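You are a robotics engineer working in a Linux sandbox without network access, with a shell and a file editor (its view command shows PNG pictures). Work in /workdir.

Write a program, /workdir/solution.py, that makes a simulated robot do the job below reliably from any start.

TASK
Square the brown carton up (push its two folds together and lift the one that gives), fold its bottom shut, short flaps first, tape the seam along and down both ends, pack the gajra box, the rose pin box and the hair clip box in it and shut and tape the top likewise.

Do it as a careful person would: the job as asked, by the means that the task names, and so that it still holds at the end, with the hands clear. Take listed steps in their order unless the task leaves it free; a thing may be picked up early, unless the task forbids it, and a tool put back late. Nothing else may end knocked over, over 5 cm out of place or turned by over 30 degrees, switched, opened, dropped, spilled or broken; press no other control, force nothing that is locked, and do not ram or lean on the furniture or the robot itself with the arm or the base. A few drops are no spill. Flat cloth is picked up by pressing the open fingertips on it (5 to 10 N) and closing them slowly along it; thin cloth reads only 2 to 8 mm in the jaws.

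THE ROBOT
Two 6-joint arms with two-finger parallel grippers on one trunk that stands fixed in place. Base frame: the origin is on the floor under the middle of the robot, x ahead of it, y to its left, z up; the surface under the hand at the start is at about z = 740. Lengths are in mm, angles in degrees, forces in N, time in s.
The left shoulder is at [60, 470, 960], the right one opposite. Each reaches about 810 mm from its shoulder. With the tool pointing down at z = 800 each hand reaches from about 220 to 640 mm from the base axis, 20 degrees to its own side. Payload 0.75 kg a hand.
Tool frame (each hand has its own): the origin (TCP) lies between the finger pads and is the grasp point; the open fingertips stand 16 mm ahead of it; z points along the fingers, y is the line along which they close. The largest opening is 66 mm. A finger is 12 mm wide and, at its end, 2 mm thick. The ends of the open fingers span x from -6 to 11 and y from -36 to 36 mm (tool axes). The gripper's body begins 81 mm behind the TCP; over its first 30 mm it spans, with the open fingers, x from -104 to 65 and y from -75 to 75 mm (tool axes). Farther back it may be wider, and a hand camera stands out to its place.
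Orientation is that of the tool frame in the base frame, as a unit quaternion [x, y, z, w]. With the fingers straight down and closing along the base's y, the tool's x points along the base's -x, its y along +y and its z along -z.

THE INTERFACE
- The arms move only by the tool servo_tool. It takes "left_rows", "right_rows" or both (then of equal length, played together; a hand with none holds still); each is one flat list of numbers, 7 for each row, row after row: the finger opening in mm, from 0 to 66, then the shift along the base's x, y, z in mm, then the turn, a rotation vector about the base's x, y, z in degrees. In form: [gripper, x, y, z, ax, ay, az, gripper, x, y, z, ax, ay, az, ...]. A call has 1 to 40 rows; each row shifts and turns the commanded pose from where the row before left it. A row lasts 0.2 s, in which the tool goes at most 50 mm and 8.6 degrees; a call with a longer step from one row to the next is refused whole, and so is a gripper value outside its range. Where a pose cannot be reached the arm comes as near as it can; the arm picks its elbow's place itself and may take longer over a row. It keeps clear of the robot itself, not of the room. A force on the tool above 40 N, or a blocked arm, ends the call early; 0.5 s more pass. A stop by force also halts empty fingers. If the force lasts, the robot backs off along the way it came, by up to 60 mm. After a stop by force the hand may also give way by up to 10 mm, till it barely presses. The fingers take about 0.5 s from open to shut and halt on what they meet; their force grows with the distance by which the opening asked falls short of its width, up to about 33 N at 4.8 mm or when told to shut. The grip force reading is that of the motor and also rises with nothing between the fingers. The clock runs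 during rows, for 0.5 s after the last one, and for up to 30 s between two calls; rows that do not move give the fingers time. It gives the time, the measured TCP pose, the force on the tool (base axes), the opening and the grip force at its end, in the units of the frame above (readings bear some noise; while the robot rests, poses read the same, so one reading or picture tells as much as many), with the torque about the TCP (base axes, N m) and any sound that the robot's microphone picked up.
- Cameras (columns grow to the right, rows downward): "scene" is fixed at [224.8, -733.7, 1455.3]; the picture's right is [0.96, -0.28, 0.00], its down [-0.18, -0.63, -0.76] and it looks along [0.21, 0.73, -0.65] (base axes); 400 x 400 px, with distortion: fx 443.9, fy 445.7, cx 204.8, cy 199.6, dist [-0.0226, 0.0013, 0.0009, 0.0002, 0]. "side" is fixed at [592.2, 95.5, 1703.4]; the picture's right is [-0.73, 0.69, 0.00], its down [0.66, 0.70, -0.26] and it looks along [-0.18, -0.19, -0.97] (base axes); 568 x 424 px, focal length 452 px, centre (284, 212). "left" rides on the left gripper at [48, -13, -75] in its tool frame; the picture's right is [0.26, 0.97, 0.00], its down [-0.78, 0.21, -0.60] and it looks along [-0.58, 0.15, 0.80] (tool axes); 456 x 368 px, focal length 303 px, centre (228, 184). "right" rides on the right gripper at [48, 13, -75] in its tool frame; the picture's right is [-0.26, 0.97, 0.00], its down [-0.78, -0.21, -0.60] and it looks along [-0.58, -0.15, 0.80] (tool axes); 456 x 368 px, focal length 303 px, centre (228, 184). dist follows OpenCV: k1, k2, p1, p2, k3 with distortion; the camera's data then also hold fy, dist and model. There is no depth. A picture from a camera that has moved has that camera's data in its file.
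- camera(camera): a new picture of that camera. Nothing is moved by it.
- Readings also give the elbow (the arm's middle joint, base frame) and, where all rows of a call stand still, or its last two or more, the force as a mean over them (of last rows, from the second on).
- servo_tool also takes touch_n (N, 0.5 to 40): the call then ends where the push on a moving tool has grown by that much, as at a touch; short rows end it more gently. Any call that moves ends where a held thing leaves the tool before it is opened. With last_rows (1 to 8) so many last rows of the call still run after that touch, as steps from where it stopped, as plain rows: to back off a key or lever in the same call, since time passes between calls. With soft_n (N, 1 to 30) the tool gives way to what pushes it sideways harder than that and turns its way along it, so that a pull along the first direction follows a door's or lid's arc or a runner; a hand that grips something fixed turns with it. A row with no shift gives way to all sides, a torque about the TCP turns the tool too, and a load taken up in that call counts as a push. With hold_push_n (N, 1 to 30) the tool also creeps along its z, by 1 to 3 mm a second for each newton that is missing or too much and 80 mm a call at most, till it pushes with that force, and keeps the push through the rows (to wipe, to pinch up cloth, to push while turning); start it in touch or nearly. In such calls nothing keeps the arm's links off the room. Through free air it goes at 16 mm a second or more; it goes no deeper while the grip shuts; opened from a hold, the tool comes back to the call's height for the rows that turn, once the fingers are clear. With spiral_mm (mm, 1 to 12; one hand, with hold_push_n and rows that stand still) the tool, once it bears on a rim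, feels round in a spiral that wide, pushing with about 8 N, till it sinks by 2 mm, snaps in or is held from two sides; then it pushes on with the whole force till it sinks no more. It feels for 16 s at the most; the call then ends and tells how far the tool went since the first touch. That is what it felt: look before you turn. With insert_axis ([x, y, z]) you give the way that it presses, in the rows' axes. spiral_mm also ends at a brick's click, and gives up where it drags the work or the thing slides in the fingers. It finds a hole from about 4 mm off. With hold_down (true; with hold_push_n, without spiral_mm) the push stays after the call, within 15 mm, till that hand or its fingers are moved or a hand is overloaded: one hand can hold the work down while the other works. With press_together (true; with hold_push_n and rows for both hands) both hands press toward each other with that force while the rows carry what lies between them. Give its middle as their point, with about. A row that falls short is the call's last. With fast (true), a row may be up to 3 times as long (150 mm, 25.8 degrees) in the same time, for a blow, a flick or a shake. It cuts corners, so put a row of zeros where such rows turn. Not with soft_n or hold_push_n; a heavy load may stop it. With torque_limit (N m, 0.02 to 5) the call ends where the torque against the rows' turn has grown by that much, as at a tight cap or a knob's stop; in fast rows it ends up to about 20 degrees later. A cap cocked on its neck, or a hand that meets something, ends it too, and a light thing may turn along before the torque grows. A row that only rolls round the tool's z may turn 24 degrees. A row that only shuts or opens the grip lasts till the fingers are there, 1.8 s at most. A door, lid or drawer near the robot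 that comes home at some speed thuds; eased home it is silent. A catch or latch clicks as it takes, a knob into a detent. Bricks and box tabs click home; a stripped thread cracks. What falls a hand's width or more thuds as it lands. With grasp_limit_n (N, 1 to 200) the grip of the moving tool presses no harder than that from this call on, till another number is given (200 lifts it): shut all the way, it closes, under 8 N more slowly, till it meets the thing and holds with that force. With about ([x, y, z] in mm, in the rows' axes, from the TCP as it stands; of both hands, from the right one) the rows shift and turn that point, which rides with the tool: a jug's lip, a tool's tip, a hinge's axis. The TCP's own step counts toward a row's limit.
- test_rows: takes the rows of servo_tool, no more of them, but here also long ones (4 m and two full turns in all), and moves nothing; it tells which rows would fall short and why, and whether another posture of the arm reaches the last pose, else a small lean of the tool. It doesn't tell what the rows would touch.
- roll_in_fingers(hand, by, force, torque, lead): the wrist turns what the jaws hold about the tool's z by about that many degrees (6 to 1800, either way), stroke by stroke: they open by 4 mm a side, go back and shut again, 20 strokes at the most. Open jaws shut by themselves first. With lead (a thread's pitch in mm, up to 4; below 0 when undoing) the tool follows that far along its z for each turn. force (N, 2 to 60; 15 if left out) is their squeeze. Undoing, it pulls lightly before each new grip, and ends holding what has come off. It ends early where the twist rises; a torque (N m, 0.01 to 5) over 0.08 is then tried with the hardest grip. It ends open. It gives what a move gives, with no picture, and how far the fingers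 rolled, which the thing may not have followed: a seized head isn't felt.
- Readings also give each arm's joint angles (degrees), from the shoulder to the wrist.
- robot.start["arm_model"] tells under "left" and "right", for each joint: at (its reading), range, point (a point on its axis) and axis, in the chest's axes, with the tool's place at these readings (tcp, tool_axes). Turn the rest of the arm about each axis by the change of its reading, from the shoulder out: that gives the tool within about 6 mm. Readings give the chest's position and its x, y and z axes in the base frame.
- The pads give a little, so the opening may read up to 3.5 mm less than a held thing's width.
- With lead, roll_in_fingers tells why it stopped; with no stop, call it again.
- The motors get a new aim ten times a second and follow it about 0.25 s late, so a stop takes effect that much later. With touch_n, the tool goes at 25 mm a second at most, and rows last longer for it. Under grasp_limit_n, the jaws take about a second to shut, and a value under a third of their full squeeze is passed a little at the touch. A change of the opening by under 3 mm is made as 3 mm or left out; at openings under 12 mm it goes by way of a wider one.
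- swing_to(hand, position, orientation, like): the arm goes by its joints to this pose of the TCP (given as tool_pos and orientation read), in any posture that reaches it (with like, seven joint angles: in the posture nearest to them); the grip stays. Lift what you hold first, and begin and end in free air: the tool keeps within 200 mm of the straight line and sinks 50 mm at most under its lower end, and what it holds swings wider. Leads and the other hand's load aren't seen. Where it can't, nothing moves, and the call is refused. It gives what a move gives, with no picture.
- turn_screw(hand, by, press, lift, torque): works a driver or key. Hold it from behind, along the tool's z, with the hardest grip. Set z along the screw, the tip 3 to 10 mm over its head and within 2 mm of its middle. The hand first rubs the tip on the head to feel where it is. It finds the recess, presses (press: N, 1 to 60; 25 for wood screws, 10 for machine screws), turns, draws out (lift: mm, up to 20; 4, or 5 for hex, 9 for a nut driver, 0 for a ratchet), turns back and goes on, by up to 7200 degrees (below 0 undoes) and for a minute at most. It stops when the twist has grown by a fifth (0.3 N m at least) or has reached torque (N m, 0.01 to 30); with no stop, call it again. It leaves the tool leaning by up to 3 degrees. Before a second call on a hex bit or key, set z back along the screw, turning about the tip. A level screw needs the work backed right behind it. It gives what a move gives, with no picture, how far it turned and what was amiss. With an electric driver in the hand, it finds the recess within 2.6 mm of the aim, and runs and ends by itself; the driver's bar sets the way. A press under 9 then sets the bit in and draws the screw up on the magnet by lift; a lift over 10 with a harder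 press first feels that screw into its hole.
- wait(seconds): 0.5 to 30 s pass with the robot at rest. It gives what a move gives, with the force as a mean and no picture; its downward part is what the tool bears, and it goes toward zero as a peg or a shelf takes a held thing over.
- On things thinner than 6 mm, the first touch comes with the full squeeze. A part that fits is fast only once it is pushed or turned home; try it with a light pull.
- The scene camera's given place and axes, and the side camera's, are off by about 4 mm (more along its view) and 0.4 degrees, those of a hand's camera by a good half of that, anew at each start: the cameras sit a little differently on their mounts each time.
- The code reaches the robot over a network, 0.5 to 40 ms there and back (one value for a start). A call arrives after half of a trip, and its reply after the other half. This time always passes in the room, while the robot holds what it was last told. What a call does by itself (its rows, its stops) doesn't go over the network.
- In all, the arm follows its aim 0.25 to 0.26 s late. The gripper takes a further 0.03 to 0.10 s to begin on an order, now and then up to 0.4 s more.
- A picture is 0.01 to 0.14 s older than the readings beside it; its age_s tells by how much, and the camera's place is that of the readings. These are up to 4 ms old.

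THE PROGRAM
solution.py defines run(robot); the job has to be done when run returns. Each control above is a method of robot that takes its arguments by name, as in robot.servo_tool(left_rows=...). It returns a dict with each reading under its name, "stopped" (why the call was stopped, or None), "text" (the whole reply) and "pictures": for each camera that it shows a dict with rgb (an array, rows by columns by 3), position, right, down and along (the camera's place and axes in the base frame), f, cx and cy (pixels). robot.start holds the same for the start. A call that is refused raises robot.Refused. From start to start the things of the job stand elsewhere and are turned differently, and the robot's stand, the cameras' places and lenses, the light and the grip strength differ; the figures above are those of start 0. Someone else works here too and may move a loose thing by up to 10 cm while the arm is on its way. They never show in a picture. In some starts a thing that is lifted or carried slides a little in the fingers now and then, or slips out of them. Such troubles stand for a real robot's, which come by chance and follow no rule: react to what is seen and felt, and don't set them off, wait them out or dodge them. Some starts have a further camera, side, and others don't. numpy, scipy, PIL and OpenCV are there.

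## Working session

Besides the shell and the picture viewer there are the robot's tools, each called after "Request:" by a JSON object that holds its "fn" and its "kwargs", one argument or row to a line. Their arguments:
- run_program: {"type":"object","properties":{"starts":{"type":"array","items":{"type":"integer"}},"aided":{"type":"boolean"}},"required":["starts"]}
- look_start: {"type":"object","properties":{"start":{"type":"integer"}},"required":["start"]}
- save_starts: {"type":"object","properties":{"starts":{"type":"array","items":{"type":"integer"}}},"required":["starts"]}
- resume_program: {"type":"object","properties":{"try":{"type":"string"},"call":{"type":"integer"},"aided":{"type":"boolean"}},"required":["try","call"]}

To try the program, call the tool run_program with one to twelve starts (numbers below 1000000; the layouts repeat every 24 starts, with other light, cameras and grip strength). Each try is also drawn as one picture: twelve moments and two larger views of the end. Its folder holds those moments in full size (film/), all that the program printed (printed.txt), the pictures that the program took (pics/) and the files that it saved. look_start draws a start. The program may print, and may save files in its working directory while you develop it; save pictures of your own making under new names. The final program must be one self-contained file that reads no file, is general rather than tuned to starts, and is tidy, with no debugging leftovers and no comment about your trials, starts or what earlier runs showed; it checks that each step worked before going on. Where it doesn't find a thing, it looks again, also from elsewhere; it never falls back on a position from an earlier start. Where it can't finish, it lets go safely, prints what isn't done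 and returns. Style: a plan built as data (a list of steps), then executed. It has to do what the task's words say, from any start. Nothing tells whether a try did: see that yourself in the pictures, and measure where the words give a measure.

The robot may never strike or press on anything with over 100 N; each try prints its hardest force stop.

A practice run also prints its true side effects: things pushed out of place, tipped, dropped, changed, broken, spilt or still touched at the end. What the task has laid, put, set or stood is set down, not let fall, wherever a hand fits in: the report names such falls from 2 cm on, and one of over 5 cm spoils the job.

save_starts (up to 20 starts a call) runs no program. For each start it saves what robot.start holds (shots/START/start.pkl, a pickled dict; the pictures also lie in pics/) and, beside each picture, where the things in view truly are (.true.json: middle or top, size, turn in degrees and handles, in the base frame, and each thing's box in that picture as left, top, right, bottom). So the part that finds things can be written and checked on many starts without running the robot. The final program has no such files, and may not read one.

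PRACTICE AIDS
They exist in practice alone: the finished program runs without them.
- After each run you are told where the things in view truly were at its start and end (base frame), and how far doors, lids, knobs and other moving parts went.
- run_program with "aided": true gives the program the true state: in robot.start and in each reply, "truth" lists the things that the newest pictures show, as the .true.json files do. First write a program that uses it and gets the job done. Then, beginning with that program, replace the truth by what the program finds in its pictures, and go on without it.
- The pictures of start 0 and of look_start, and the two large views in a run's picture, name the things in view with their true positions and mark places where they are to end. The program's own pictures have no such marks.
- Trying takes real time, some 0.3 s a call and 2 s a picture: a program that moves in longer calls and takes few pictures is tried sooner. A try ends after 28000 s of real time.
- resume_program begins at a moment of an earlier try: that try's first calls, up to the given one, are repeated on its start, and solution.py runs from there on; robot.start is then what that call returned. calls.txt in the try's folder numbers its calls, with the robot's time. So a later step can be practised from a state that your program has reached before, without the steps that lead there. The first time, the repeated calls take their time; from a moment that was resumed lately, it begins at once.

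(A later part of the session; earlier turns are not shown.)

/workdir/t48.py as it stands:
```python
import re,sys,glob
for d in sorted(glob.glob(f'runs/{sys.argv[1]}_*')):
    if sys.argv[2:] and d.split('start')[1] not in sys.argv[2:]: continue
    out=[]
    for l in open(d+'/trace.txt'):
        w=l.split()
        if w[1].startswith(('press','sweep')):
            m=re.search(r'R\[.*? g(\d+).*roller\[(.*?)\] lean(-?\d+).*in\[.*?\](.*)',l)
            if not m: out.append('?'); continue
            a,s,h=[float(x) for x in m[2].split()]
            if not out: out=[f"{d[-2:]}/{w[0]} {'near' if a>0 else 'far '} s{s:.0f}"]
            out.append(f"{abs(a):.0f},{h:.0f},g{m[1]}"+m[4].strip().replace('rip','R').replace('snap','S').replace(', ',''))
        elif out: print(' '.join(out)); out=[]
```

```bash
cd /workdir && python3 t48.py 128 2>&1 | head -150
```

```text
62/14 far  s2 115,-15,g22 115,-16,g22 115,-20,g22 116,-24,g24R 114,-29,g25 116,-36,g25 116,-38,g26 116,-48,g26R 116,-56,g26 116,-63,g26 115,-69,g26 115,-75,g27
62/14 far  s-9 117,-7,g21 116,-9,g21 115,-12,g22 116,-16,g23 115,-20,g24 116,-21,g25SR 114,-22,g25 116,-29,g25 115,-41,g26R 115,-44,g26 115,-50,g26 116,-57,g26 114,-62,g27
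62/14 far  s14 115,-7,g21 115,-6,g22 115,-10,g22 114,-15,g23 114,-17,g24 114,-18,g25R 114,-20,g25 115,-29,g26 114,-36,g26 115,-43,g26R 114,-50,g26 114,-54,g27 114,-62,g27
62/14 far  s17 119,-7,g21 115,-6,g21 115,-12,g22 114,-14,g23 116,-16,g24 114,-16,g25 115,-18,g27 114,-20,g27 114,-20,g29
62/14 far  s-7 117,-8,g22 114,-7,g22R 115,-16,g23 115,-26,g24R 116,-38,g24 117,-44,g25R
62/14 far  s-11 116,-13,g22 116,-14,g22 114,-18,g22 116,-22,g23 116,-24,g24 115,-25,g25R
62/14 near s-5 121,-19,g21 117,-17,g22 117,-20,g23R 116,-28,g24 116,-36,g25 116,-43,g25R 117,-51,g25 117,-56,g25 117,-67,g25 118,-73,g25 118,-76,g26
62/14 near s15 127,-22,g22 118,-18,g22 119,-24,g23 117,-25,g24R 117,-35,g25 118,-47,g26R 116,-51,g26 117,-59,g26 117,-65,g26 117,-68,g26 116,-73,g26 118,-80,g26
62/14 near s6 132,-27,g22 119,-18,g22 120,-23,g24 118,-25,g25R 119,-35,g25 119,-38,g25 119,-46,g26R 120,-55,g26 120,-61,g26 118,-65,g26 118,-71,g26 119,-74,g26
62/14 near s-2 129,-15,g22 116,-9,g22 116,-9,g22 117,-11,g23R 116,-15,g23 117,-23,g24R 117,-31,g24 117,-38,g24 117,-44,g25R
62/32 far  s-2 117,-16,g22 115,-12,g22 115,-12,g22 115,-17,g24R 116,-19,g26 116,-30,g26 114,-35,g26 113,-44,g27R 115,-53,g27SR 115,-58,g27R 115,-61,g27 116,-66,g28
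62/32 far  s-2 120,-10,g21 115,-5,g21 114,-5,g22 114,-9,g24 116,-11,g26R 115,-12,g27 114,-19,g27R 115,-30,g27 115,-36,g28 114,-39,g28R
62/32 far  s-5 123,-19,g21 116,-17,g21 114,-16,g22 115,-18,g25R
62/32 near s9 124,-23,g21 115,-27,g24 117,-32,g27 118,-31,g29SR 118,-35,g29 117,-38,g29 119,-46,g29R 116,-50,g29SR 115,-56,g29R 117,-63,g29 116,-67,g29 117,-69,g30
62/32 near s13 129,-22,g20 116,-11,g22 116,-13,g26R 117,-23,g28R 116,-30,g28 117,-33,g28 116,-39,g28 118,-48,g28R
64/14 far  s16 124,-17,g21 115,-16,g21 115,-19,g21 115,-19,g21 114,-20,g21 116,-22,g22 116,-23,g23R 114,-24,g23 115,-33,g23 114,-44,g24R 115,-53,g24 115,-56,g24 114,-63,g25 114,-68,g25
64/14 far  s-4 128,-12,g21 116,-11,g21 116,-11,g21 116,-16,g21 116,-18,g21 115,-19,g22 115,-19,g23R 115,-19,g23R 115,-30,g23 116,-37,g24 116,-44,g24R
64/14 far  s-5 130,-21,g22 116,-18,g22 115,-17,g22 115,-20,g22 114,-20,g22 114,-23,g23R
64/14 near s3 120,-19,g21 116,-11,g22 116,-16,g23R 117,-20,g24 117,-31,g25R 116,-36,g25 117,-43,g25R
64/32 far  s1 122,-18,g21 116,-16,g21 115,-16,g21 115,-15,g23 114,-18,g24R 115,-18,g24 115,-31,g25R 113,-37,g25 115,-47,g25RSR
64/32 far  s-4 124,-25,g21 114,-22,g21 114,-21,g21 116,-24,g23 115,-24,g24SR
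64/32 near s0 121,-16,g21 117,-23,g23 117,-22,g25 118,-24,g27R 118,-31,g27 117,-38,g27 118,-45,g27R 119,-48,g28 117,-54,g28SR 118,-59,g28R 119,-65,g28 119,-70,g28
64/32 near s41 139,-30,g22 118,-17,g22 118,-15,g25 117,-13,g27 117,-14,g27 116,-14,g27 116,-17,g27 117,-18,g27 117,-18,g27 115,-17,g27
64/32 near s29 135,-17,g20 96,15,g21 72,35,g21 61,38,g21 59,37,g21
64/32 near s82 132,-24,g20 119,-12,g21 119,-14,g24 118,-18,g26 119,-18,g28 119,-19,g28 119,-19,g28 119,-20,g28 120,-21,g28
64/32 near s-4 123,-17,g21 116,-21,g22 116,-21,g24R 118,-26,g27 118,-32,g27 118,-45,g27R 118,-53,g27 119,-57,g27 117,-58,g28 117,-64,g28SR 118,-71,g28
64/32 near s10 125,-16,g21 117,-17,g23 116,-17,g26R 117,-21,g28R 116,-26,g28 117,-32,g28 116,-40,g28 116,-45,g28R
69/14 far  s2 123,-18,g21 116,-15,g21 116,-17,g21 115,-19,g21 116,-22,g21 114,-22,g22R 116,-29,g22 116,-35,g23 116,-46,g23R 116,-54,g23 116,-59,g23 116,-65,g24 115,-72,g24
69/14 far  s5 128,-13,g21 115,-8,g21 115,-10,g21 115,-13,g21 117,-17,g21 115,-17,g22R 115,-20,g22 115,-28,g23 116,-34,g23 116,-45,g23R 116,-47,g23 116,-57,g24 116,-65,g24
69/14 far  s8 127,-12,g21 115,-9,g21R 117,-16,g21 116,-24,g21 116,-27,g21 116,-39,g22 115,-45,g22 118,-57,g23 117,-63,g23 116,-67,g23
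69/14 far  s-1 127,-17,g21 115,-16,g21R 116,-23,g21 114,-27,g21 115,-35,g21 115,-45,g22R 115,-52,g22 115,-56,g22 115,-66,g23 115,-69,g23
69/14 far  s6 127,-14,g21 115,-12,g21R 115,-18,g21 116,-26,g21 116,-35,g21 116,-44,g22R 115,-50,g22 115,-54,g22 115,-65,g23 116,-69,g23
69/14 far  s14 129,-15,g21 116,-12,g21 115,-12,g21 115,-13,g21 116,-16,g21 116,-19,g22 115,-19,g22R 117,-23,g23 115,-30,g23 117,-39,g23 117,-47,g24R 116,-52,g24 116,-60,g25 117,-71,g25
69/14 far  s-3 126,-15,g21 115,-14,g21 115,-17,g21 117,-19,g21 116,-21,g21 115,-22,g22 114,-20,g22R 116,-23,g23 116,-33,g23 114,-41,g23R 115,-51,g24 115,-59,g24 115,-62,g24 116,-69,g25
69/14 far  s2 129,-14,g21 115,-10,g21 115,-11,g21 115,-15,g21 116,-18,g21 116,-21,g22 115,-21,g22R 116,-22,g23 116,-30,g23 116,-41,g23R 117,-48,g23 115,-53,g24 117,-63,g24 117,-70,g25
69/14 far  s3 128,-12,g21 115,-12,g21 116,-13,g21 116,-16,g21 117,-19,g21 116,-18,g22 117,-21,g23R 117,-22,g23 117,-31,g23 116,-39,g23 117,-49,g24R 116,-54,g24 117,-65,g25 117,-66,g25
69/14 far  s-1 127,-18,g21 115,-14,g21 115,-15,g21 116,-20,g21 116,-20,g21 116,-22,g21R 115,-22,g22 114,-34,g22 116,-42,g22R 116,-53,g23 116,-56,g23 116,-61,g23 115,-71,g24
69/14 far  s4 130,-17,g21 116,-14,g21 115,-13,g21 117,-17,g21 116,-18,g21 115,-20,g22 116,-23,g22R 115,-23,g23 117,-36,g23 116,-43,g23R 115,-48,g24 116,-56,g24 117,-65,g25 116,-69,g25
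69/14 far  s9 130,-16,g21 116,-20,g21 117,-21,g21 116,-22,g21 116,-24,g21 116,-28,g22 117,-31,g23 116,-33,g24R 116,-38,g24 116,-42,g24R 117,-49,g25 116,-55,g25 116,-65,g25 116,-75,g25 116,-78,g25
71/14 far  s1 124,-15,g21 115,-14,g21 116,-17,g21 116,-18,g21R 116,-22,g21R 116,-29,g21 116,-37,g21 116,-45,g21 115,-52,g21R
71/14 far  s3 127,-20,g21 114,-15,g21 114,-17,g21R
71/14 near s9 124,-9,g21 116,-9,g21R 116,-15,g22 116,-22,g22R 118,-34,g22 116,-38,g22 117,-44,g22R
71/32 far  s-2 122,-17,g21 116,-15,g21 114,-16,g21 115,-16,g21 114,-15,g22R 115,-16,g22 116,-28,g22R 114,-36,g23 115,-41,g23R
71/32 far  s-1 125,-22,g21 116,-19,g21 115,-18,g21 115,-20,g21 116,-20,g22R
71/32 near s13 120,-14,g21 117,-17,g21 117,-20,g22R 117,-30,g24 117,-38,g25 117,-44,g25R 117,-47,g25SR 117,-56,g25R 118,-62,g25 118,-69,g25 118,-75,g25
71/32 near s31 127,-17,g21 118,-16,g21 118,-21,g23 118,-23,g24 117,-23,g24 116,-23,g25 116,-24,g25 117,-23,g26 117,-23,g27 116,-23,g27
71/32 near s26 139,-29,g22 122,-25,g22 119,-19,g22 117,-18,g23 118,-20,g24 117,-19,g25 117,-20,g26 117,-21,g27 117,-19,g27 116,-18,g27
71/32 near s6 123,-14,g21 116,-15,g21 117,-21,g22R 117,-22,g24R 118,-31,g24 118,-39,g24 118,-49,g25RSR
72/14 far  s1 118,-8,g21 116,-12,g21R 116,-16,g21 116,-25,g22R 115,-35,g22 116,-43,g22R
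72/14 far  s-1 126,-15,g22 116,-16,g22 116,-17,g22 117,-17,g22R
72/14 near s3 127,-7,g21 116,-8,g21R 116,-9,g22 115,-19,g22 115,-26,g22R 117,-34,g22 116,-41,g23 116,-49,g23R
72/32 far  s2 119,-16,g21 115,-15,g21 114,-14,g21 114,-16,g21R 114,-16,g22 115,-26,g22R 114,-31,g22 115,-43,g23R
72/32 far  s-2 125,-22,g22 115,-18,g22 116,-18,g22 115,-18,g22R
72/32 near s0 123,-11,g21 115,-14,g21 115,-18,g22R 118,-24,g23R 118,-28,g23 118,-36,g23 118,-43,g24R
76/14 far  s-4 124,-15,g21 115,-12,g21 116,-17,g21 115,-18,g21 115,-18,g21R 115,-20,g21 115,-32,g21 116,-41,g21R 116,-51,g21 116,-52,g21 116,-62,g22 115,-66,g22
76/14 far  s2 121,-11,g21 115,-10,g21 115,-12,g21 115,-13,g21 116,-17,g21R 116,-19,g21 115,-26,g21R 116,-41,g21R
76/14 far  s4 125,-14,g21 114,-15,g21R
76/14 near s12 118,-10,g21 117,-9,g21 118,-12,g21R 117,-15,g22 120,-31,g22R 120,-34,g22 119,-41,g22 119,-49,g22 119,-57,g22 119,-59,g22 120,-66,g22
76/14 near s-2 127,-15,g22 117,-13,g22R 116,-12,g22 118,-25,g22R 119,-33,g22 119,-36,g22 119,-45,g22 118,-48,g22 119,-52,g22 119,-56,g22
76/14 near s-18 128,-13,g22 117,-11,g22 116,-11,g22 117,-12,g22 118,-12,g22 119,-12,g22 118,-11,g22 119,-10,g22 119,-11,g22 119,-12,g22
76/14 near s10 121,-13,g21 116,-10,g21 116,-11,g21R 116,-13,g21 116,-21,g22R 117,-30,g22 117,-40,g22 117,-43,g22R
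76/32 far  s-9 123,-16,g21 115,-12,g21 115,-13,g21 116,-13,g22R 114,-11,g22 115,-21,g22R 115,-30,g22 114,-35,g22 115,-42,g23R
76/32 far  s-8 129,-18,g21 114,-14,g21 114,-14,g21 113,-13,g22R
76/32 near s6 116,-11,g21 117,-15,g21 116,-16,g22R 118,-22,g24R 117,-32,g24 119,-42,g25R
77/14 far  s-5 126,-17,g18 116,-12,g18 115,-17,g18 115,-21,g19 115,-22,g19R 114,-23,g19 116,-28,g20 115,-39,g20 113,-44,g20 115,-51,g21 115,-58,g21 116,-64,g22
77/14 far  s-18 133,-21,g18 118,-19,g18 115,-18,g18 116,-21,g18 117,-23,g19 117,-25,g20 117,-26,g21 117,-25,g21 117,-25,g22 114,-23,g24
77/14 far  s3 128,-21,g18 116,-18,g19 116,-21,g19 116,-23,g19 117,-25,g19 115,-24,g21R 116,-27,g21 117,-34,g21 116,-41,g22R 115,-48,g22 116,-53,g22 116,-58,g22 117,-65,g23
77/14 far  s-4 128,-19,g22 115,-17,g22 116,-18,g22 116,-22,g22 115,-21,g22 115,-26,g22R 114,-26,g22 115,-31,g23 115,-41,g23 114,-49,g23 114,-56,g24 115,-62,g24 115,-69,g25
77/14 far  s-0 130,-18,g21 116,-19,g21 117,-20,g21 117,-20,g21 117,-23,g22 117,-25,g22R 116,-28,g22 115,-32,g23 115,-41,g23R 115,-48,g23 117,-60,g24 116,-62,g24 117,-67,g25
77/14 far  s18 131,-16,g21 116,-13,g21 117,-14,g21 116,-17,g21 117,-22,g22 116,-21,g22 116,-22,g23R 116,-22,g23 116,-29,g24 115,-38,g24 117,-48,g25R 117,-52,g25 116,-60,g25 117,-69,g26
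77/14 far  s-9 126,-14,g21 116,-16,g21R 115,-24,g21 116,-29,g21 115,-37,g22 116,-47,g22 116,-55,g22 117,-61,g22 116,-70,g23 117,-73,g23
77/14 far  s2 132,-19,g20 117,-18,g20 117,-19,g20 117,-20,g20 117,-24,g21R 117,-24,g22 116,-29,g22 117,-40,g22R 116,-48,g23 116,-51,g23 116,-58,g24 118,-67,g24
77/14 far  s10 130,-16,g20 118,-17,g20 117,-16,g20 118,-15,g20 118,-19,g20R 118,-24,g21 116,-25,g21 117,-37,g22 117,-45,g22R 117,-53,g23 117,-56,g23 116,-64,g23
77/14 far  s-10 125,-17,g21 114,-15,g21 115,-17,g21 115,-19,g21 116,-20,g22 114,-24,g22 115,-26,g23 116,-28,g24 115,-27,g24 114,-27,g25
77/14 far  s-5 129,-20,g20 116,-20,g20 116,-20,g21 117,-22,g21 117,-24,g21 116,-25,g22 117,-27,g23 117,-29,g24 116,-30,g25R 115,-29,g25 115,-34,g25 115,-43,g25R 115,-49,g25 116,-54,g26 116,-57,g26 116,-65,g26
77/14 far  s2 129,-16,g20 117,-15,g20 117,-17,g21 117,-20,g21 117,-20,g21 117,-21,g22 118,-21,g23 115,-19,g24 115,-20,g25 116,-20,g26
78/14 far  s10 123,-11,g21 115,-8,g21 115,-9,g21 116,-11,g21 117,-13,g21R 115,-13,g22 117,-23,g22R 117,-33,g22 115,-39,g22R
78/14 far  s9 126,-14,g22 116,-11,g22 115,-11,g22R
78/14 near s-3 116,-15,g21 116,-15,g21 117,-21,g22R 115,-24,g22 117,-34,g22 117,-41,g22 118,-53,g23R 117,-59,g23 117,-61,g23 117,-70,g24 117,-74,g24
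78/14 near s13 120,-11,g21 117,-12,g21 118,-15,g21 116,-17,g22R 116,-25,g22R 117,-30,g22 117,-39,g22 117,-44,g22R
78/32 far  s1 121,-14,g21 114,-13,g21 114,-14,g21 116,-15,g21 116,-16,g22R 117,-17,g22 116,-29,g22R 115,-36,g23 114,-43,g23R
78/32 far  s-0 125,-20,g21 114,-16,g21 115,-17,g21 115,-18,g22 115,-19,g22R
78/32 near s7 117,-13,g21 117,-12,g22 115,-14,g22R 117,-30,g24 118,-35,g24 120,-40,g25 119,-46,g25R 117,-51,g25SR 119,-60,g25R 119,-66,g25 119,-71,g25
78/32 near s19 133,-20,g22 118,-20,g22 116,-18,g22 116,-17,g23R 116,-20,g23 116,-26,g23R 116,-30,g23 117,-38,g24 117,-44,g24R
79/14 far  s-2 120,-11,g21 116,-13,g21 115,-13,g21 117,-17,g21 116,-19,g22R 115,-20,g22 116,-31,g22 116,-39,g22 115,-46,g22R 115,-51,g22 117,-61,g22 116,-66,g22
79/14 far  s-2 121,-11,g21 115,-11,g21 116,-11,g21 114,-10,g21 115,-13,g21R 114,-14,g21 115,-22,g22R 116,-34,g22 114,-40,g22R
79/14 far  s-5 127,-17,g22 115,-13,g22 115,-13,g22 116,-15,g22R
79/14 near s-7 121,-11,g21 117,-12,g21 117,-13,g21 117,-13,g22R 117,-17,g22 116,-23,g22R 119,-35,g22 119,-42,g22R
79/32 far  s-2 123,-14,g21 116,-15,g21 115,-14,g21 113,-14,g21 115,-16,g22R 116,-19,g22 115,-29,g23R 116,-36,g23 116,-46,g23R
79/32 far  s1 133,-24,g22 116,-21,g22 116,-21,g22 115,-20,g22 115,-21,g22R
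79/32 near s12 116,-12,g21 116,-18,g21 116,-20,g22R 117,-30,g24R 118,-36,g24 119,-41,g24 117,-45,g25R
80/14 far  s-2 131,-17,g19 117,-16,g19R 117,-25,g19 116,-25,g19 116,-36,g19R 117,-46,g19R
80/14 far  s2 134,-21,g19 117,-19,g19 116,-19,g19 117,-21,g19 116,-21,g19 116,-21,g19R
80/14 near s4 119,-16,g19 116,-17,g19 118,-18,g19R 118,-18,g20 116,-22,g20R 117,-28,g20 116,-36,g20 117,-39,g20 118,-43,g20R
80/32 far  s-12 130,-18,g19 114,-14,g19 116,-15,g19S 117,-13,g20R 115,-15,g20 115,-24,g20R 115,-33,g21 114,-40,g21R
80/32 far  s-10 134,-22,g19 118,-20,g19 113,-17,g19 114,-16,g19R
80/32 near s7 117,-12,g19 117,-13,g19R 117,-28,g24 116,-38,g24 117,-41,g24 117,-46,g24R 117,-51,g25SR 116,-59,g25R 117,-67,g25 116,-72,g25
80/32 near s22 120,-12,g18 118,-8,g19 118,-17,g21R 117,-18,g24 117,-27,g24R 117,-35,g24 116,-42,g24R
81/14 far  s3 117,-14,g21 115,-12,g21 116,-14,g22 115,-19,g22R 114,-18,g22R 114,-30,g22 116,-40,g22R
81/14 far  s-2 121,-19,g22 114,-17,g22 115,-18,g22R
81/14 near s9 119,-13,g21 116,-12,g21R 117,-18,g22 117,-29,g22R 118,-33,g22 118,-45,g22R
81/32 far  s-5 116,-14,g22 114,-11,g21 114,-13,g21 115,-14,g22R 116,-15,g22 113,-25,g23R 113,-35,g23 116,-41,g24R
81/32 far  s-5 124,-22,g21 115,-17,g21 116,-18,g21 115,-18,g22R
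81/32 near s12 118,-14,g21 116,-20,g21 116,-27,g23R 118,-28,g25 116,-36,g25 116,-45,g25R 117,-51,g25SR 116,-56,g25R 117,-67,g25 117,-69,g25 116,-72,g25
81/32 near s25 130,-20,g22 117,-19,g22 117,-21,g23 117,-24,g24 117,-25,g25R 116,-25,g25 116,-36,g25 118,-44,g25R 115,-48,g25SR 117,-55,g25 115,-60,g26R 116,-67,g26
81/32 near s21 133,-24,g22 118,-22,g22 118,-21,g23 118,-24,g24 117,-21,g25 116,-20,g25R 117,-27,g26 117,-36,g26 117,-43,g26R 117,-47,g26 116,-53,g26SR 117,-58,g26R 115,-65,g26
82/14 far  s6 119,-14,g22 115,-15,g22 115,-16,g22 115,-17,g22R 114,-17,g22 115,-26,g22R 116,-38,g22 115,-45,g22R
82/14 far  s4 123,-20,g22 115,-15,g22 115,-18,g22 115,-18,g22R
82/14 near s16 120,-15,g22 116,-14,g22 116,-17,g22R 117,-27,g22 115,-31,g22 116,-38,g22 115,-45,g22R 116,-51,g22 116,-62,g23 117,-70,g23 117,-75,g23
82/14 near s0 125,-10,g22 116,-7,g22R 116,-12,g22 116,-22,g22R 117,-28,g22 116,-37,g22 117,-43,g22R
82/32 far  s3 121,-16,g22 114,-12,g22 115,-14,g22 115,-17,g22 115,-18,g22R 115,-18,g22 115,-28,g23R 116,-38,g23 115,-46,g23R
82/32 far  s-2 123,-21,g22 116,-19,g22R
82/32 near s6 120,-12,g22 118,-15,g22 117,-17,g22R 118,-23,g24R 118,-31,g24 118,-40,g24 118,-47,g24R
```

```bash
cd /workdir && sed -n 685,1140p src/job.py
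```

```text
            self.must(right=first, step=12, turn=4)
            self.glide("right", [joints("right", second[0].tip, second[0].R)], 0, GUN_WEIGHT)
            self.must(right=second, step=10, turn=4, rest=2)
        self.release("right", 60)
        self.back_off("right", 80)
        self.rest("right")

    def hoists(self, gun):
        """Ways to lift the gun by its handle's end, so that it hangs in the fingers, and to lay it in its place."""
        def raised(gun, angle, up, *grip):
            pad = gun.at(141 - 266 * cos(angle), -18 * cos(gun.roll), TABLE + 29 + up + 266 * sin(angle))
            return handle_grip(pad, gun.yaw, *grip)

        for cost, roll, tilt, side in HANDLE_GRIPS:
            lift = [with_gun(raised(gun, angle, up, roll, max(tilt * share, angle / 2 - 45), side * share))
                    for angle, share, up in ((25, 1, 0), (55, 0.7, 0), (85, 0.4, 0), (85, 0.4, 45))]
            lay = [with_gun(raised(self.gun_home, angle, up, roll + gun.roll, angle / 2.5))
                   for angle, up in ((85, 50), (82, 6), (68, 4), (50, 0), (25, 0), (0, 4))]
            yield cost + 3 * (roll != gun.roll), raised(gun, 0, 0, roll, tilt, side), lift, lay

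    def drags(self, gun):
        """Ways to drag the gun to the bare part of the table, and to tip it over there if it stands on its tape."""
        shift = self.free_spot() - Y * 40 - gun.at(-20)
        for (along, opening), (cost, roll, tilt, side) in product(((-95, 60), (-76, 60), (-120, 60), (-66, 38)), HANDLE_GRIPS):
            pad = gun.point(along, -18, 0)
            way = handle_grip(pad, gun.yaw, roll, tilt, side).shifted(0, opening)
            last = handle_grip(pad + shift + Z * 4, gun.yaw, roll, tilt, side + 55 * (gun.roll == 90))
            path = [with_gun(step) for step in (way.shifted(Z * 12), way.shifted(shift + Z * 12), last)]
            yield 100 - opening + cost + max(self.edge - 750 - pad[1], 0) / 3, way, path, path[-1:]

    def fetch_gun(self):
        """Sets the gun right where a fall has left it with the wrong side up, out of easy reach or at the table's end."""
        for attempt in range(5 if self.gun_home else 0):
            gun = self.find_gun()
            way = gun_grip(gun)
            handy = gun.at(-125)[1] > self.edge - 775 and ease("right", [way, way.shifted(Z * 40)], self.obstacles(gun)[1:])
            if handy and not gun.roll:
                return
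            self.handle_gun(gun, [*self.drags(gun), *(self.hoists(gun) if handy and gun.roll == 180 else ())])

    def lift_gun(self):
        """Grips the handle from above, the hand's small camera toward the nose, and lifts the gun."""
        gun = self.find_gun()
        way, self.gun_home = gun_grip(gun), self.gun_home or gun
        self.go("right", way.shifted(Z * 70, 55))
        self.confirm(gun)
        self.must(right=touch_down(way), step=10)
        self.rig.grip("right", 0, 5)
        if not 14 < self.rig.width("right") < 28 or gun.roll:
            raise Trouble("the fingers did not get the gun's handle")
        self.held["right"] = (gun,)
        self.must(right=with_gun(way.shifted(Z * 160)), step=12)

    def carry_gun(self, tip, R):
        gun = self.held["right"][0]
        self.go("right", Way(tip, R, 0, GUN_WEIGHT), [self.gun], in_hand(gun, gun_grip(gun)))

    def turning(self):
        """Postures, low over the bare part of the table, in which the right arm turns the gun nose down. The straight
        wrist lies between the middle two."""
        spot = (self.free_spot() - SHOULDER["right"])[:2]
        waist, out = azimuth(spot), (np.linalg.norm(spot) - 495) / 5.2
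        return [vec(waist, out + 13, 96 - out, 0, 45, 0), vec(waist, out, 113 - out, 0, 21, 0),
                vec(waist, out, 113 - out, 0, -21, 0), vec(waist - 12, out + 6, 120 - out, -42, -66, 28)]

    def take_gun(self):
        """Lifts the gun, turns it nose down and eases the grip for a moment, so that it hangs straight."""
        turning = self.turning()
        self.lift_gun()
        self.carry_gun(*chain("right", turning[0])[:2])
        self.glide("right", turning[1:2], 0, GUN_WEIGHT)
        self.rig.swing("right", turning[2], GUN_WEIGHT)
        self.glide("right", turning[3:], 0, GUN_WEIGHT)
        for squeeze in (12, 200):
            self.must(right=self.rig.goal["right"], rest=5, options={"grasp_limit_n": squeeze})
        if self.rig.width("right") < 18.3:
            raise Trouble("the gun has slipped in the fingers")

    def put_gun(self):
        way, turning = gun_grip(self.gun_home), self.turning()
        if self.rig.q["right"][4] < 0:
            self.glide("right", turning[:1:-1], 0, GUN_WEIGHT)
            self.rig.swing("right", turning[1], GUN_WEIGHT)
            self.glide("right", turning[:1], 0, GUN_WEIGHT)
        self.carry_gun(way.tip + Z * 160, way.R)
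        self.must(right=[way.shifted(Z * 25, 0, GUN_WEIGHT), way.shifted(0, 0)], step=8, rest=2)
        self.release("right", 55)
        self.back_off("right", 80)
        self.rest("right")

    def roller(self, along, height, lean, aside=0, skew=0, swing=0, push=0):
        """The waypoint that puts the gun's roller over the seam, along and above its middle. Skew turns the gun about
        the vertical, and swing turns its nose to the left about the seam."""
        carton, t = self.carton, az(self.carton.yaw)
        G = rot(t, -swing) @ rot(Z, skew) @ gun_axes(t, lean)
        place = carton.at(along, aside, carton.top() + height)
        return Way(place + G @ self.gun_hold.tip, G @ self.gun_hold.R, 0, GUN_WEIGHT + push)

    def comfort(self, places, **pose):
        """Up to 10 where the roller gets through these places with the arm off its limits and the gun off the things."""
        ways, gun = [self.roller(*place, **pose) for place in places], self.held["right"][0]
        room = clearance(ways, self.furniture + self.leaflet.blocks(), load=in_hand(gun, gun_grip(gun)))
        return min(margin("right", [self.rig.goal["right"].toward(ways[0], 0.3), *ways], self.rig.q["right"]), room - 4, 10)

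    def aim_gun(self, find):
        """The gun pivots in the fingers, so where its roller is has to be seen."""
        for height in (45, 34, 42, 30, 38):
            self.must(right=self.roller(-70, height, 15), step=12, turn=4, rest=1, free=0.7)
            expected = Nose(*self.carton.at(-70)[:2], self.carton.yaw, self.carton.top() + height, 15)
            nose = find(expected)
            if nose and abs(nose.swing - nose.aside / 3.3) < 9 and abs(nose.z - expected.z) < 22:
                G, (tip, R) = replace(nose, swing=nose.aside / 3.3).axes(), self.rig.pose("right")
                self.gun_hold = Way(G.T @ (tip - nose.at(0, nose.aside, nose.z)), G.T @ R, self.rig.width("right"))
                if height < 45 and max(abs(nose.aside), abs(nose.z - expected.z)) < 8:
                    return
        raise Trouble("the gun's roller is not to be seen over the seam")

    def roll(self, *places, step=12, **pose):
        """Takes the roller through places given as along, height and lean."""
        self.must(right=[self.roller(*place, **pose) for place in places], step=step, turn=4, rest=1)

    def pry(self):
        """How far the gun has pried the fingers open."""
        return self.rig.width("right") - self.gun_hold.grip

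    def roll_top(self, first, last, aside):
        """Presses the roller on the seam and draws it along. The touch also tells how far the gun has slid in the
        fingers. Returns how often the tape unrolled."""
        rig, way = self.rig, np.sign(last - first)
        lean, height, touches = 12 + 11 * way, ROLLER, []
        pose = max((dict(aside=aside, skew=skew, swing=swing) for skew in (0, 6, 12) for swing in (0, 4, 8, 12)),
                   key=lambda pose: min(self.comfort([(first, 36, 12), (first, 12, lean), (last, 12, lean), (last, 36, lean)], **pose), 5)
                   - pose["skew"] / 12 - pose["swing"] / 3)
        self.roll((first, 36, 12), **pose)
        rig.heard = ""
        for along in (first, first, *np.linspace(first, last, 1 + abs(last - first) // 20)):
            moving = along != first
            if moving and not rig.rips():
                last = first
                break
            self.roll((along, height, lean if moving else 12), step=6, push=az(self.carton.yaw) * 2 * way * moving - Z * 7.5, **pose)
            touches.append(height + rig.lag("right")[2])
            height += 0.7 * np.clip(rig.lag("right")[2], -10, 10)
            if self.pry() > 4.5 or height < -7:
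                self.roll((first, height, lean), (first, 36, lean), **pose)
                raise Trouble("the gun has caught on the carton")
        self.roll((last, 36, lean), **pose)
        self.gun_hold.tip[0] -= np.median(touches[2:]) - ROLLER
        self.felt = True
        return rig.rips()

    def roll_wall(self, end, aside, rips):
        """Presses the roller on a short wall, just below its edge, and draws it down until the tape has unrolled so
        often. The gun gives way by prying the fingers open, which a twist of the hand makes up for.
        Returns how often the tape unrolled, or None where the roller climbed the edge."""
        rig, out, offset = self.rig, az(self.carton.yaw) * end, np.zeros(3)
        lever, strength = np.linalg.norm(self.gun_hold.tip[:2]), rig.squeeze("right")
        poses = product((54, 60, 66, 72), (0, -6, 6, -12, 12)) if end > 0 else product((-12, -20, -28, -36), (9,))
        lean, swing = max(poses, key=lambda pose: abs(pose[0]) / 6 - abs(pose[1]) / 8 + self.comfort(
            [(end * 136, 36, pose[0]), (end * 136, -48, pose[0]), (end * 110, -48, pose[0])], swing=pose[1]))

        def press(along, height, force):
            """Returns whether the roller is still on the wall."""
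            way = self.roller(end * along, height, lean, aside, swing=swing, push=-out * force)
            moment = GUN_WEIGHT[2] * (lever - 110) * sin(lean - 8) + force * lever * cos(abs(lean - 10) + 9)
            twist = np.clip(1.05 * moment / strength - 14, np.interp(self.pry(), (0.3, 2, 7), (0, 8, 17)), 23)
            twisted = Way(way.tip + offset, rot(np.cross(Z, out), twist) @ way.R, 0, way.push)
            self.must(right=twisted, step=6, turn=3, rest=1)
            miss = rig.pose("right")[0] - way.tip
            offset[:] = at_most(offset - 0.7 * (miss - out * (miss @ out)), 12)
            return miss @ out > -24 and miss[2] < 9

        self.roll((end * 136, 36, lean), (end * 136, self.start, lean), aside=aside, swing=swing)
        press(124, self.start, 0)
        rig.heard, self.felt, height, force, on_wall = "", False, self.start, 0, True
        while on_wall and not rig.rips() and force < 7 and self.pry() < 2 + 1.5 * rips:
            height, force = height - 0.5, force + max(0.5, 0.3 * (6 - force))
            on_wall = press(116, height, force)
        while on_wall and 0 < rig.rips() < rips and height > self.start - 44:
            height, force = height - 6, max(force + (0.25 if self.pry() < 3 else 0.1), 4.4)
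            on_wall = press(116, height, force)
        self.roll((end * 136, height, lean), (end * 136, 36, lean), step=8, aside=aside, swing=swing)
        return rig.rips() if on_wall else None

    def tape_wall(self, end, aside):
        """Tapes over an edge and down the wall. On the far one, it goes back to the edge to go on from there."""
        for attempt in range(3):
            if not self.felt and not self.roll_top(end * 66, end * 88, aside):
                return False
            rips = self.roll_wall(end, aside - 5 * end, 3)
            if rips is None:
                self.start = max(self.start - 8, -30)
            elif rips < 3:
                self.start = min(self.start + 2 * rips, -3)
                return False
            else:
                if "seam" not in self.taped:
                    self.roll_wall(end, aside - 5 * end, 1)
                return True
        return False

    def drift(self):
        """How far the gun tends to stray to the right as it works: a weak grip lets it swing back, a strong one not."""
        return np.interp(self.rig.squeeze("right"), (22, 26, 30), (9, 4, -3.5))

    def until_taped(self, part, stroke):
        """Repeats a stroke until it works, more to one side or the other."""
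        self.start = -9
        for aside in self.aside + vec(0, 10, -12, 25, -27) * np.copysign(1, self.drift() - 1):
            if part not in self.taped and stroke(aside):
                self.aside, self.taped = aside, self.taped | {part}
        if part not in self.taped:
            raise Trouble(f"the tape does not stick to the {part}")

    def tack_seam(self):
        """Tapes a patch over the seam, so that the left hand can go over to holding the carton from the side."""
        if self.is_taped():
            return
        rig, find = self.rig, self.eyes.sight_along(self.carton)
        self.take_gun()
        self.gun_hold = Way(vec(-185, 33, -18), rot(Y, -8) @ DOWN @ HALF_TURN)
        ready = self.roller(-70, 60, 15)
        self.glide("right", [joints("right", ready.tip, ready.R, rig.q["right"])], 0, GUN_WEIGHT)
        self.aim_gun(find)
        self.aside, self.felt = -6, False
        self.until_taped("patch", lambda aside: self.roll_top(-10, -90, aside) >= 4)
        self.aside += self.drift()
        self.roll((-145, 75, -5))
        self.must(left=rig.goal["left"].shifted(Z * 50), step=12)
        self.rest("left")
        hinge, o = self.find_carton().hinge("left")
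        hold = Way(hinge + Z * CARD - o * 16, leaning(-o, 52), 50)
        self.go("left", hold.shifted(Z * 35, 50))
        self.must(left=[hold, hold.shifted(0, 50, -Z * 6), hold.shifted(0, 50, -Z * 18)], step=4, rest=2)

    def tape_seam(self):
        if self.is_taped():
            return
        self.find_carton(hands=["left"])
        self.until_taped("far wall", lambda aside: self.tape_wall(-1, aside))
        self.until_taped("seam", lambda aside: self.roll_top(-84, 96, aside) >= 9)
        self.until_taped("near wall", lambda aside: self.tape_wall(1, aside))
        self.roll((0, 60, 15), swing=max((0, 8, 16), key=lambda swing: self.comfort([(0, 60, 15)], swing=swing)))

    def end_taping(self):
        if "right" in self.held:
            self.must(left=self.rig.goal["left"].shifted(Z * 60 + self.carton.hinge("left")[1] * 30), step=12)
            self.put_gun()
            self.rest("left")
        for tolerance in (36, 48, 70, 100):
            self.fetch_gun()
            if self.find_gun().apart(self.gun_home) < tolerance:
                return
            self.lift_gun()
            self.put_gun()
        raise Trouble("the gun does not get back to its place")

    def look_at_wall(self, side, turn):
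        """Pictures of a short wall from the right hand's camera, from about so far round."""
        (hinge, out), options = self.carton.hinge(side), []
        for heading, rise, roll in product(range(-60, 61, 20), (35, 45, 55), range(0, 360, 30)):
            sight = -rot(Z, heading) @ out * cos(rise) - Z * sin(rise)
            way = viewpoint("right", hinge - Z * 20, tool(sight, az(roll)) @ tool(SIGHT["right"], Y).T, 280)
            twist = np.abs(joints("right", way.tip, way.R)[[3, 5]]).sum()
            options.append((abs(heading - turn) / 5 + rise / 10 + twist / 30, [way, way.shifted(-Z * 15, 66)], way))
        way = choose("right", options, self.obstacles())
        if way is None:
            return []
        self.go("right", way)
        self.rig.move(right=self.rig.goal["right"], free=0.1)
        return [self.eyes.view("right")]

    def check_tape(self):
        """Looks for gaps in the tape, and once more from elsewhere if there seem to be any."""
        carton, views = self.find_carton(), self.eyes.views()

        def is_bare(place):
            normal, least = (Z, 0.2) if place[2] == carton.top() else (level(place - carton.at()), 0.09)
            stripes = [view.stripe(place, az(carton.yaw + 90)) for view in views if unit(view.origin - place) @ normal > 0.25]
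            return max((stripe for stripe in stripes if stripe is not None), default=1) < least

        for turn in (0, -50):
            views += self.look_at_wall("far", turn) + self.look_at_wall("near", -turn)
            gaps = [part for part, places in carton.tape().items() if any(map(is_bare, places))]
            if not gaps:
                break
        self.rest("right")
        self.gaps += gaps
        self.taped -= {part for part in gaps if self.gaps.count(part) < 3}
        if not self.is_taped():
            raise Trouble("the tape has a gap on the " + " and the ".join(gaps))
        for part in gaps:
            print(f"Perhaps not done: the tape on the {part}.")

    # ------------------------------------------------------------ turning over and packing

    def push_aside(self):
        """Pushes the shut carton to the right, where both hands get at its long walls."""
        def beside(carton, gap):
            o = carton.hinge("left")[1]
            return Way(carton.at(z=850) + o * (78 + gap), leaning(-o, 50), 66)

        spot = self.fold_spot(-110)
        for attempt in range(4):
            carton = self.find_carton()
            room = carton.at(0, WIDTH / 2 + HAND)[0] - SHOULDER["right"][0]
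            if carton.stance == "upright" or carton.y < spot.y + 25 and (room > 210 or carton.y < spot.y - 35):
                return
            distance = max(carton.y - spot.y, 35)
            yaw = min(carton.yaw + distance / 4, 178 + max(345 - carton.x, 0) / 3)
            x, y, _ = carton.at() + az((carton.yaw + yaw) / 2 + 90) * distance
            goal = replace(carton, x=x, y=y, yaw=yaw)
            self.go("left", beside(carton, 25))
            self.must(left=[beside(carton, 0), beside(goal, 0), beside(goal, 30)], step=6)
            self.carton = goal
            self.rest("left")
        raise Trouble("the carton does not slide")

    def turn_over(self):
        """Clamps the long walls between both hands and rolls the carton over."""
        carton, goal = self.carton, self.fold_spot()
        if carton.stance == "upright":
            return
        o, middle, height = carton.hinge("left")[1], carton.at(z=829), 826
        shift = (goal.at() - carton.at()) * vec(1, 0, 0)
        best = (-np.inf, None)
        for way_round, rolls, off in product((1, -1), product((1, -1), repeat=2), (32, 20)):
            paths = {}
            for hand, side, roll in zip(HANDS, (1, -1), rolls):
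                def at(gap, force, z, angle, f=0):
                    tip = (middle + shift * f + o * side * (WIDTH / 2 + CARD + gap)) * vec(1, 1, 0) + Z * z
                    return Way(tip, rot(o, angle * way_round) @ tool(-o * side, Z * roll), 22, -o * side * force)
                paths[hand] = ([at(off, 0, 829, 0), at(0, 8, 829, 0), at(0, 8, 865, 0)]
                               + [at(0, 8, 895, angle, angle / 180) for angle in range(20, 161, 20)]
                               + [at(0, 8, 865, 180, 1), at(0, 8, height, 180, 1), at(25, 0, height, 180, 1)])
            play = sum(min(margin(hand, path), clearance(path, self.obstacles(carton)[1:]), 20) for hand, path in paths.items())
            best = max(best, (play + off / 2, paths), key=lambda option: option[0])
        paths = best[1]
        for hand in HANDS:
            self.go(hand, paths[hand][0])
        self.confirm(carton)
        self.must(**{hand: path[1] for hand, path in paths.items()}, step=4, rest=3)
        self.must(**{hand: path[2:-1] for hand, path in paths.items()}, step=8, turn=5, rest=2)
        self.carton, self.taped, self.gaps = Carton(goal.x, carton.y, carton.yaw, "upright", 90), set(), []
        self.must(**{hand: path[-1] for hand, path in paths.items()}, step=3, rest=1)
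        self.rest()
        self.find_carton()

    def bend_left_flap(self, tilts, stroke, leave):
        """Strokes the left flap with the left fingertips. The stroke and the way back are given outward and upward
        from the crease, the stroke with its push."""
        (hinge, o), options = self.carton.hinge("left"), []
        for turn, tilt in product((0, 15, 30, -15), tilts):
            R = leaning(rot(Z, turn) @ -o, tilt)
            ways = [Way(hinge + o * a + Z * b, R, 0, o * c + Z * d) for a, b, c, d in stroke]
            options.append((abs(turn) / 10 + abs(tilt - tilts[0]) / 5, ways, ways))
        ways = self.pick("left", options, "the long flap", self.carton)
        self.go("left", ways[0])
        self.must(left=ways[1:], step=5, rest=15)
        self.must(left=[Way(hinge + o * a + Z * b, ways[0].R) for a, b in leave], step=10)

    def open_flap(self):
        """Bends the left long flap outward to make room for the hand."""
        self.find_carton()
        hold = self.hold_right_flap(self.pack_spot(), -8)
        self.bend_left_flap((35, 45, 25), ((-15, 95, 0, 0), (-25, 50, 0, 0), (5, 42, 2, 0), (30, 28, 2, -2),
                                           (42, 5, 0, -4), (42, -18, 0, -4)), ((42, 27), (42, 82)))
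        self.carton.left = -60
        self.rest("left")
        self.carry(self.pack_spot(), hold)
        self.rest("right")
        if self.find_carton("left").left > -35:
            raise Trouble("the long flap does not stay open")

    def raise_flap(self):
        """Pushes the left long flap back up against the folded short ones."""
        if self.carton.left >= -35:
            return
        self.find_carton()
        hold = self.hold_right_flap(self.seam_spot(), 15)
        self.bend_left_flap((65, 55), ((110, -15, 0, 0), (52, -12, 0, 0), (50, 12, -1, 1), (35, 36, -2, 1),
                                       (5, 48, -3, 0), (-12, 48, -4, 0)), ((30, 48), (85, 55)))
        self.carton.left = -15
        self.rest("left")
        self.carry(self.seam_spot(), hold, 4)
        self.rest("right")
        if self.find_carton("left").left < -35:
            raise Trouble("the long flap does not stay up")

    def hand_over(self, name):
        """The left hand sets a box down beside the carton, where the right one can grip it."""
        self.bring_to(self.pack_spot())
        for attempt in range(4):
            if name in self.boxes and self.carton.blocks()[0].distance(self.find_box(name).at(z=800)) < -20:
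                self.packed.append(self.boxes.pop(name))
            if name not in self.boxes:
                return
            others = self.obstacles(self.boxes[name])
            if choose("right", self.packing_grips(self.boxes[name]), others):
                return
            box, grip = self.take_box("left", name, self.grips)
            options = []
            for x, inside, yaw in product(np.arange(30, 200, 15), (15, 30, 45, 70), range(0, 360, 20)):
                y = SHOULDER["right"][1] + np.sqrt((597 - inside)**2 - (self.front + x - SHOULDER["right"][0])**2)
                spot = replace(box, x=self.front + x, y=y, yaw=yaw)
                if self.is_free(spot, others[2:], 12):
                    value = max(ease("right", [way.shifted(shift, 66) for shift in (X * 8, Y * 8, -Y * 12)], others)
                                for _, (_, way), _ in self.packing_grips(spot))
                    way = box_grip(spot, **grip)
                    options.append((2 * (24 - value), [way.shifted(Z * 50, 66), way.shifted(0, 66)], spot))
            self.put_box("left", choose("left", options, others) or box, grip)
            self.rest("left")
        raise Trouble(f"the {name} does not get to the right hand")

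    def pack(self, name, slot):
        """Puts a box in crosswise. At the carton's ends the hand has to tilt."""
        if name not in self.boxes:
            return
        carton = self.find_carton()
        box, grip = self.take_box("right", name, self.packing_grips)
        t, o = az(carton.yaw), carton.hinge("left")[1]
        upright = box_grip(replace(box, x=carton.x, y=carton.y, yaw=azimuth(o), foot=TABLE + 2 * CARD), **grip)
        seat = Way(upright.tip + t * 57 * slot + Z * (10 * abs(slot) + 3) + o * ((WIDTH - box.size[0]) / 4 - 9),
                   rot(np.cross(Z, t), -25 * slot) @ upright.R)
        up = seat.R[:, 2] / seat.R[2, 2]
        ways = [seat.shifted(up * height + o * across)
                for height, across in ((185, 24), (145, 24), (105, 0), (50, 0), (30, 0), (15, 0), (0, 0))]
        self.go("right", ways[0], [self.boxes[name]], in_hand(box, box_grip(box, **grip)))
        self.confirm(carton)
        for part in (ways[1:4], ways[4:5], ways[5:6]):
            self.must(right=part, step=7, rest=1)
            if self.rig.lag("right")[2] > 4 and self.rig.force("right")[2] > 7:
                raise Trouble(f"the {name} does not go down into the carton")
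        self.must(right=ways[6], step=6, rest=1)
        if abs(self.rig.width("right") - box.size[1]) > 7:
            raise Trouble(f"the {name} has slipped out")
        self.release("right", min(box.size[1] + 12, 66))
        self.packed.append(self.boxes.pop(name))
        self.must(right=[way.shifted(0) for way in ways[3::-1]], step=12)
        self.rest("right")

    def packing_grips(self, box):
        for turn in (0, 180):
            turned, grip = replace(box, yaw=box.yaw + turn), dict(tilt=0, along=12, side=0, depth=15)
            way = box_grip(turned, **grip)
            yield 0, [way.shifted(Z * 50, 66), way.shifted(0, 66)], (turned, grip)
```

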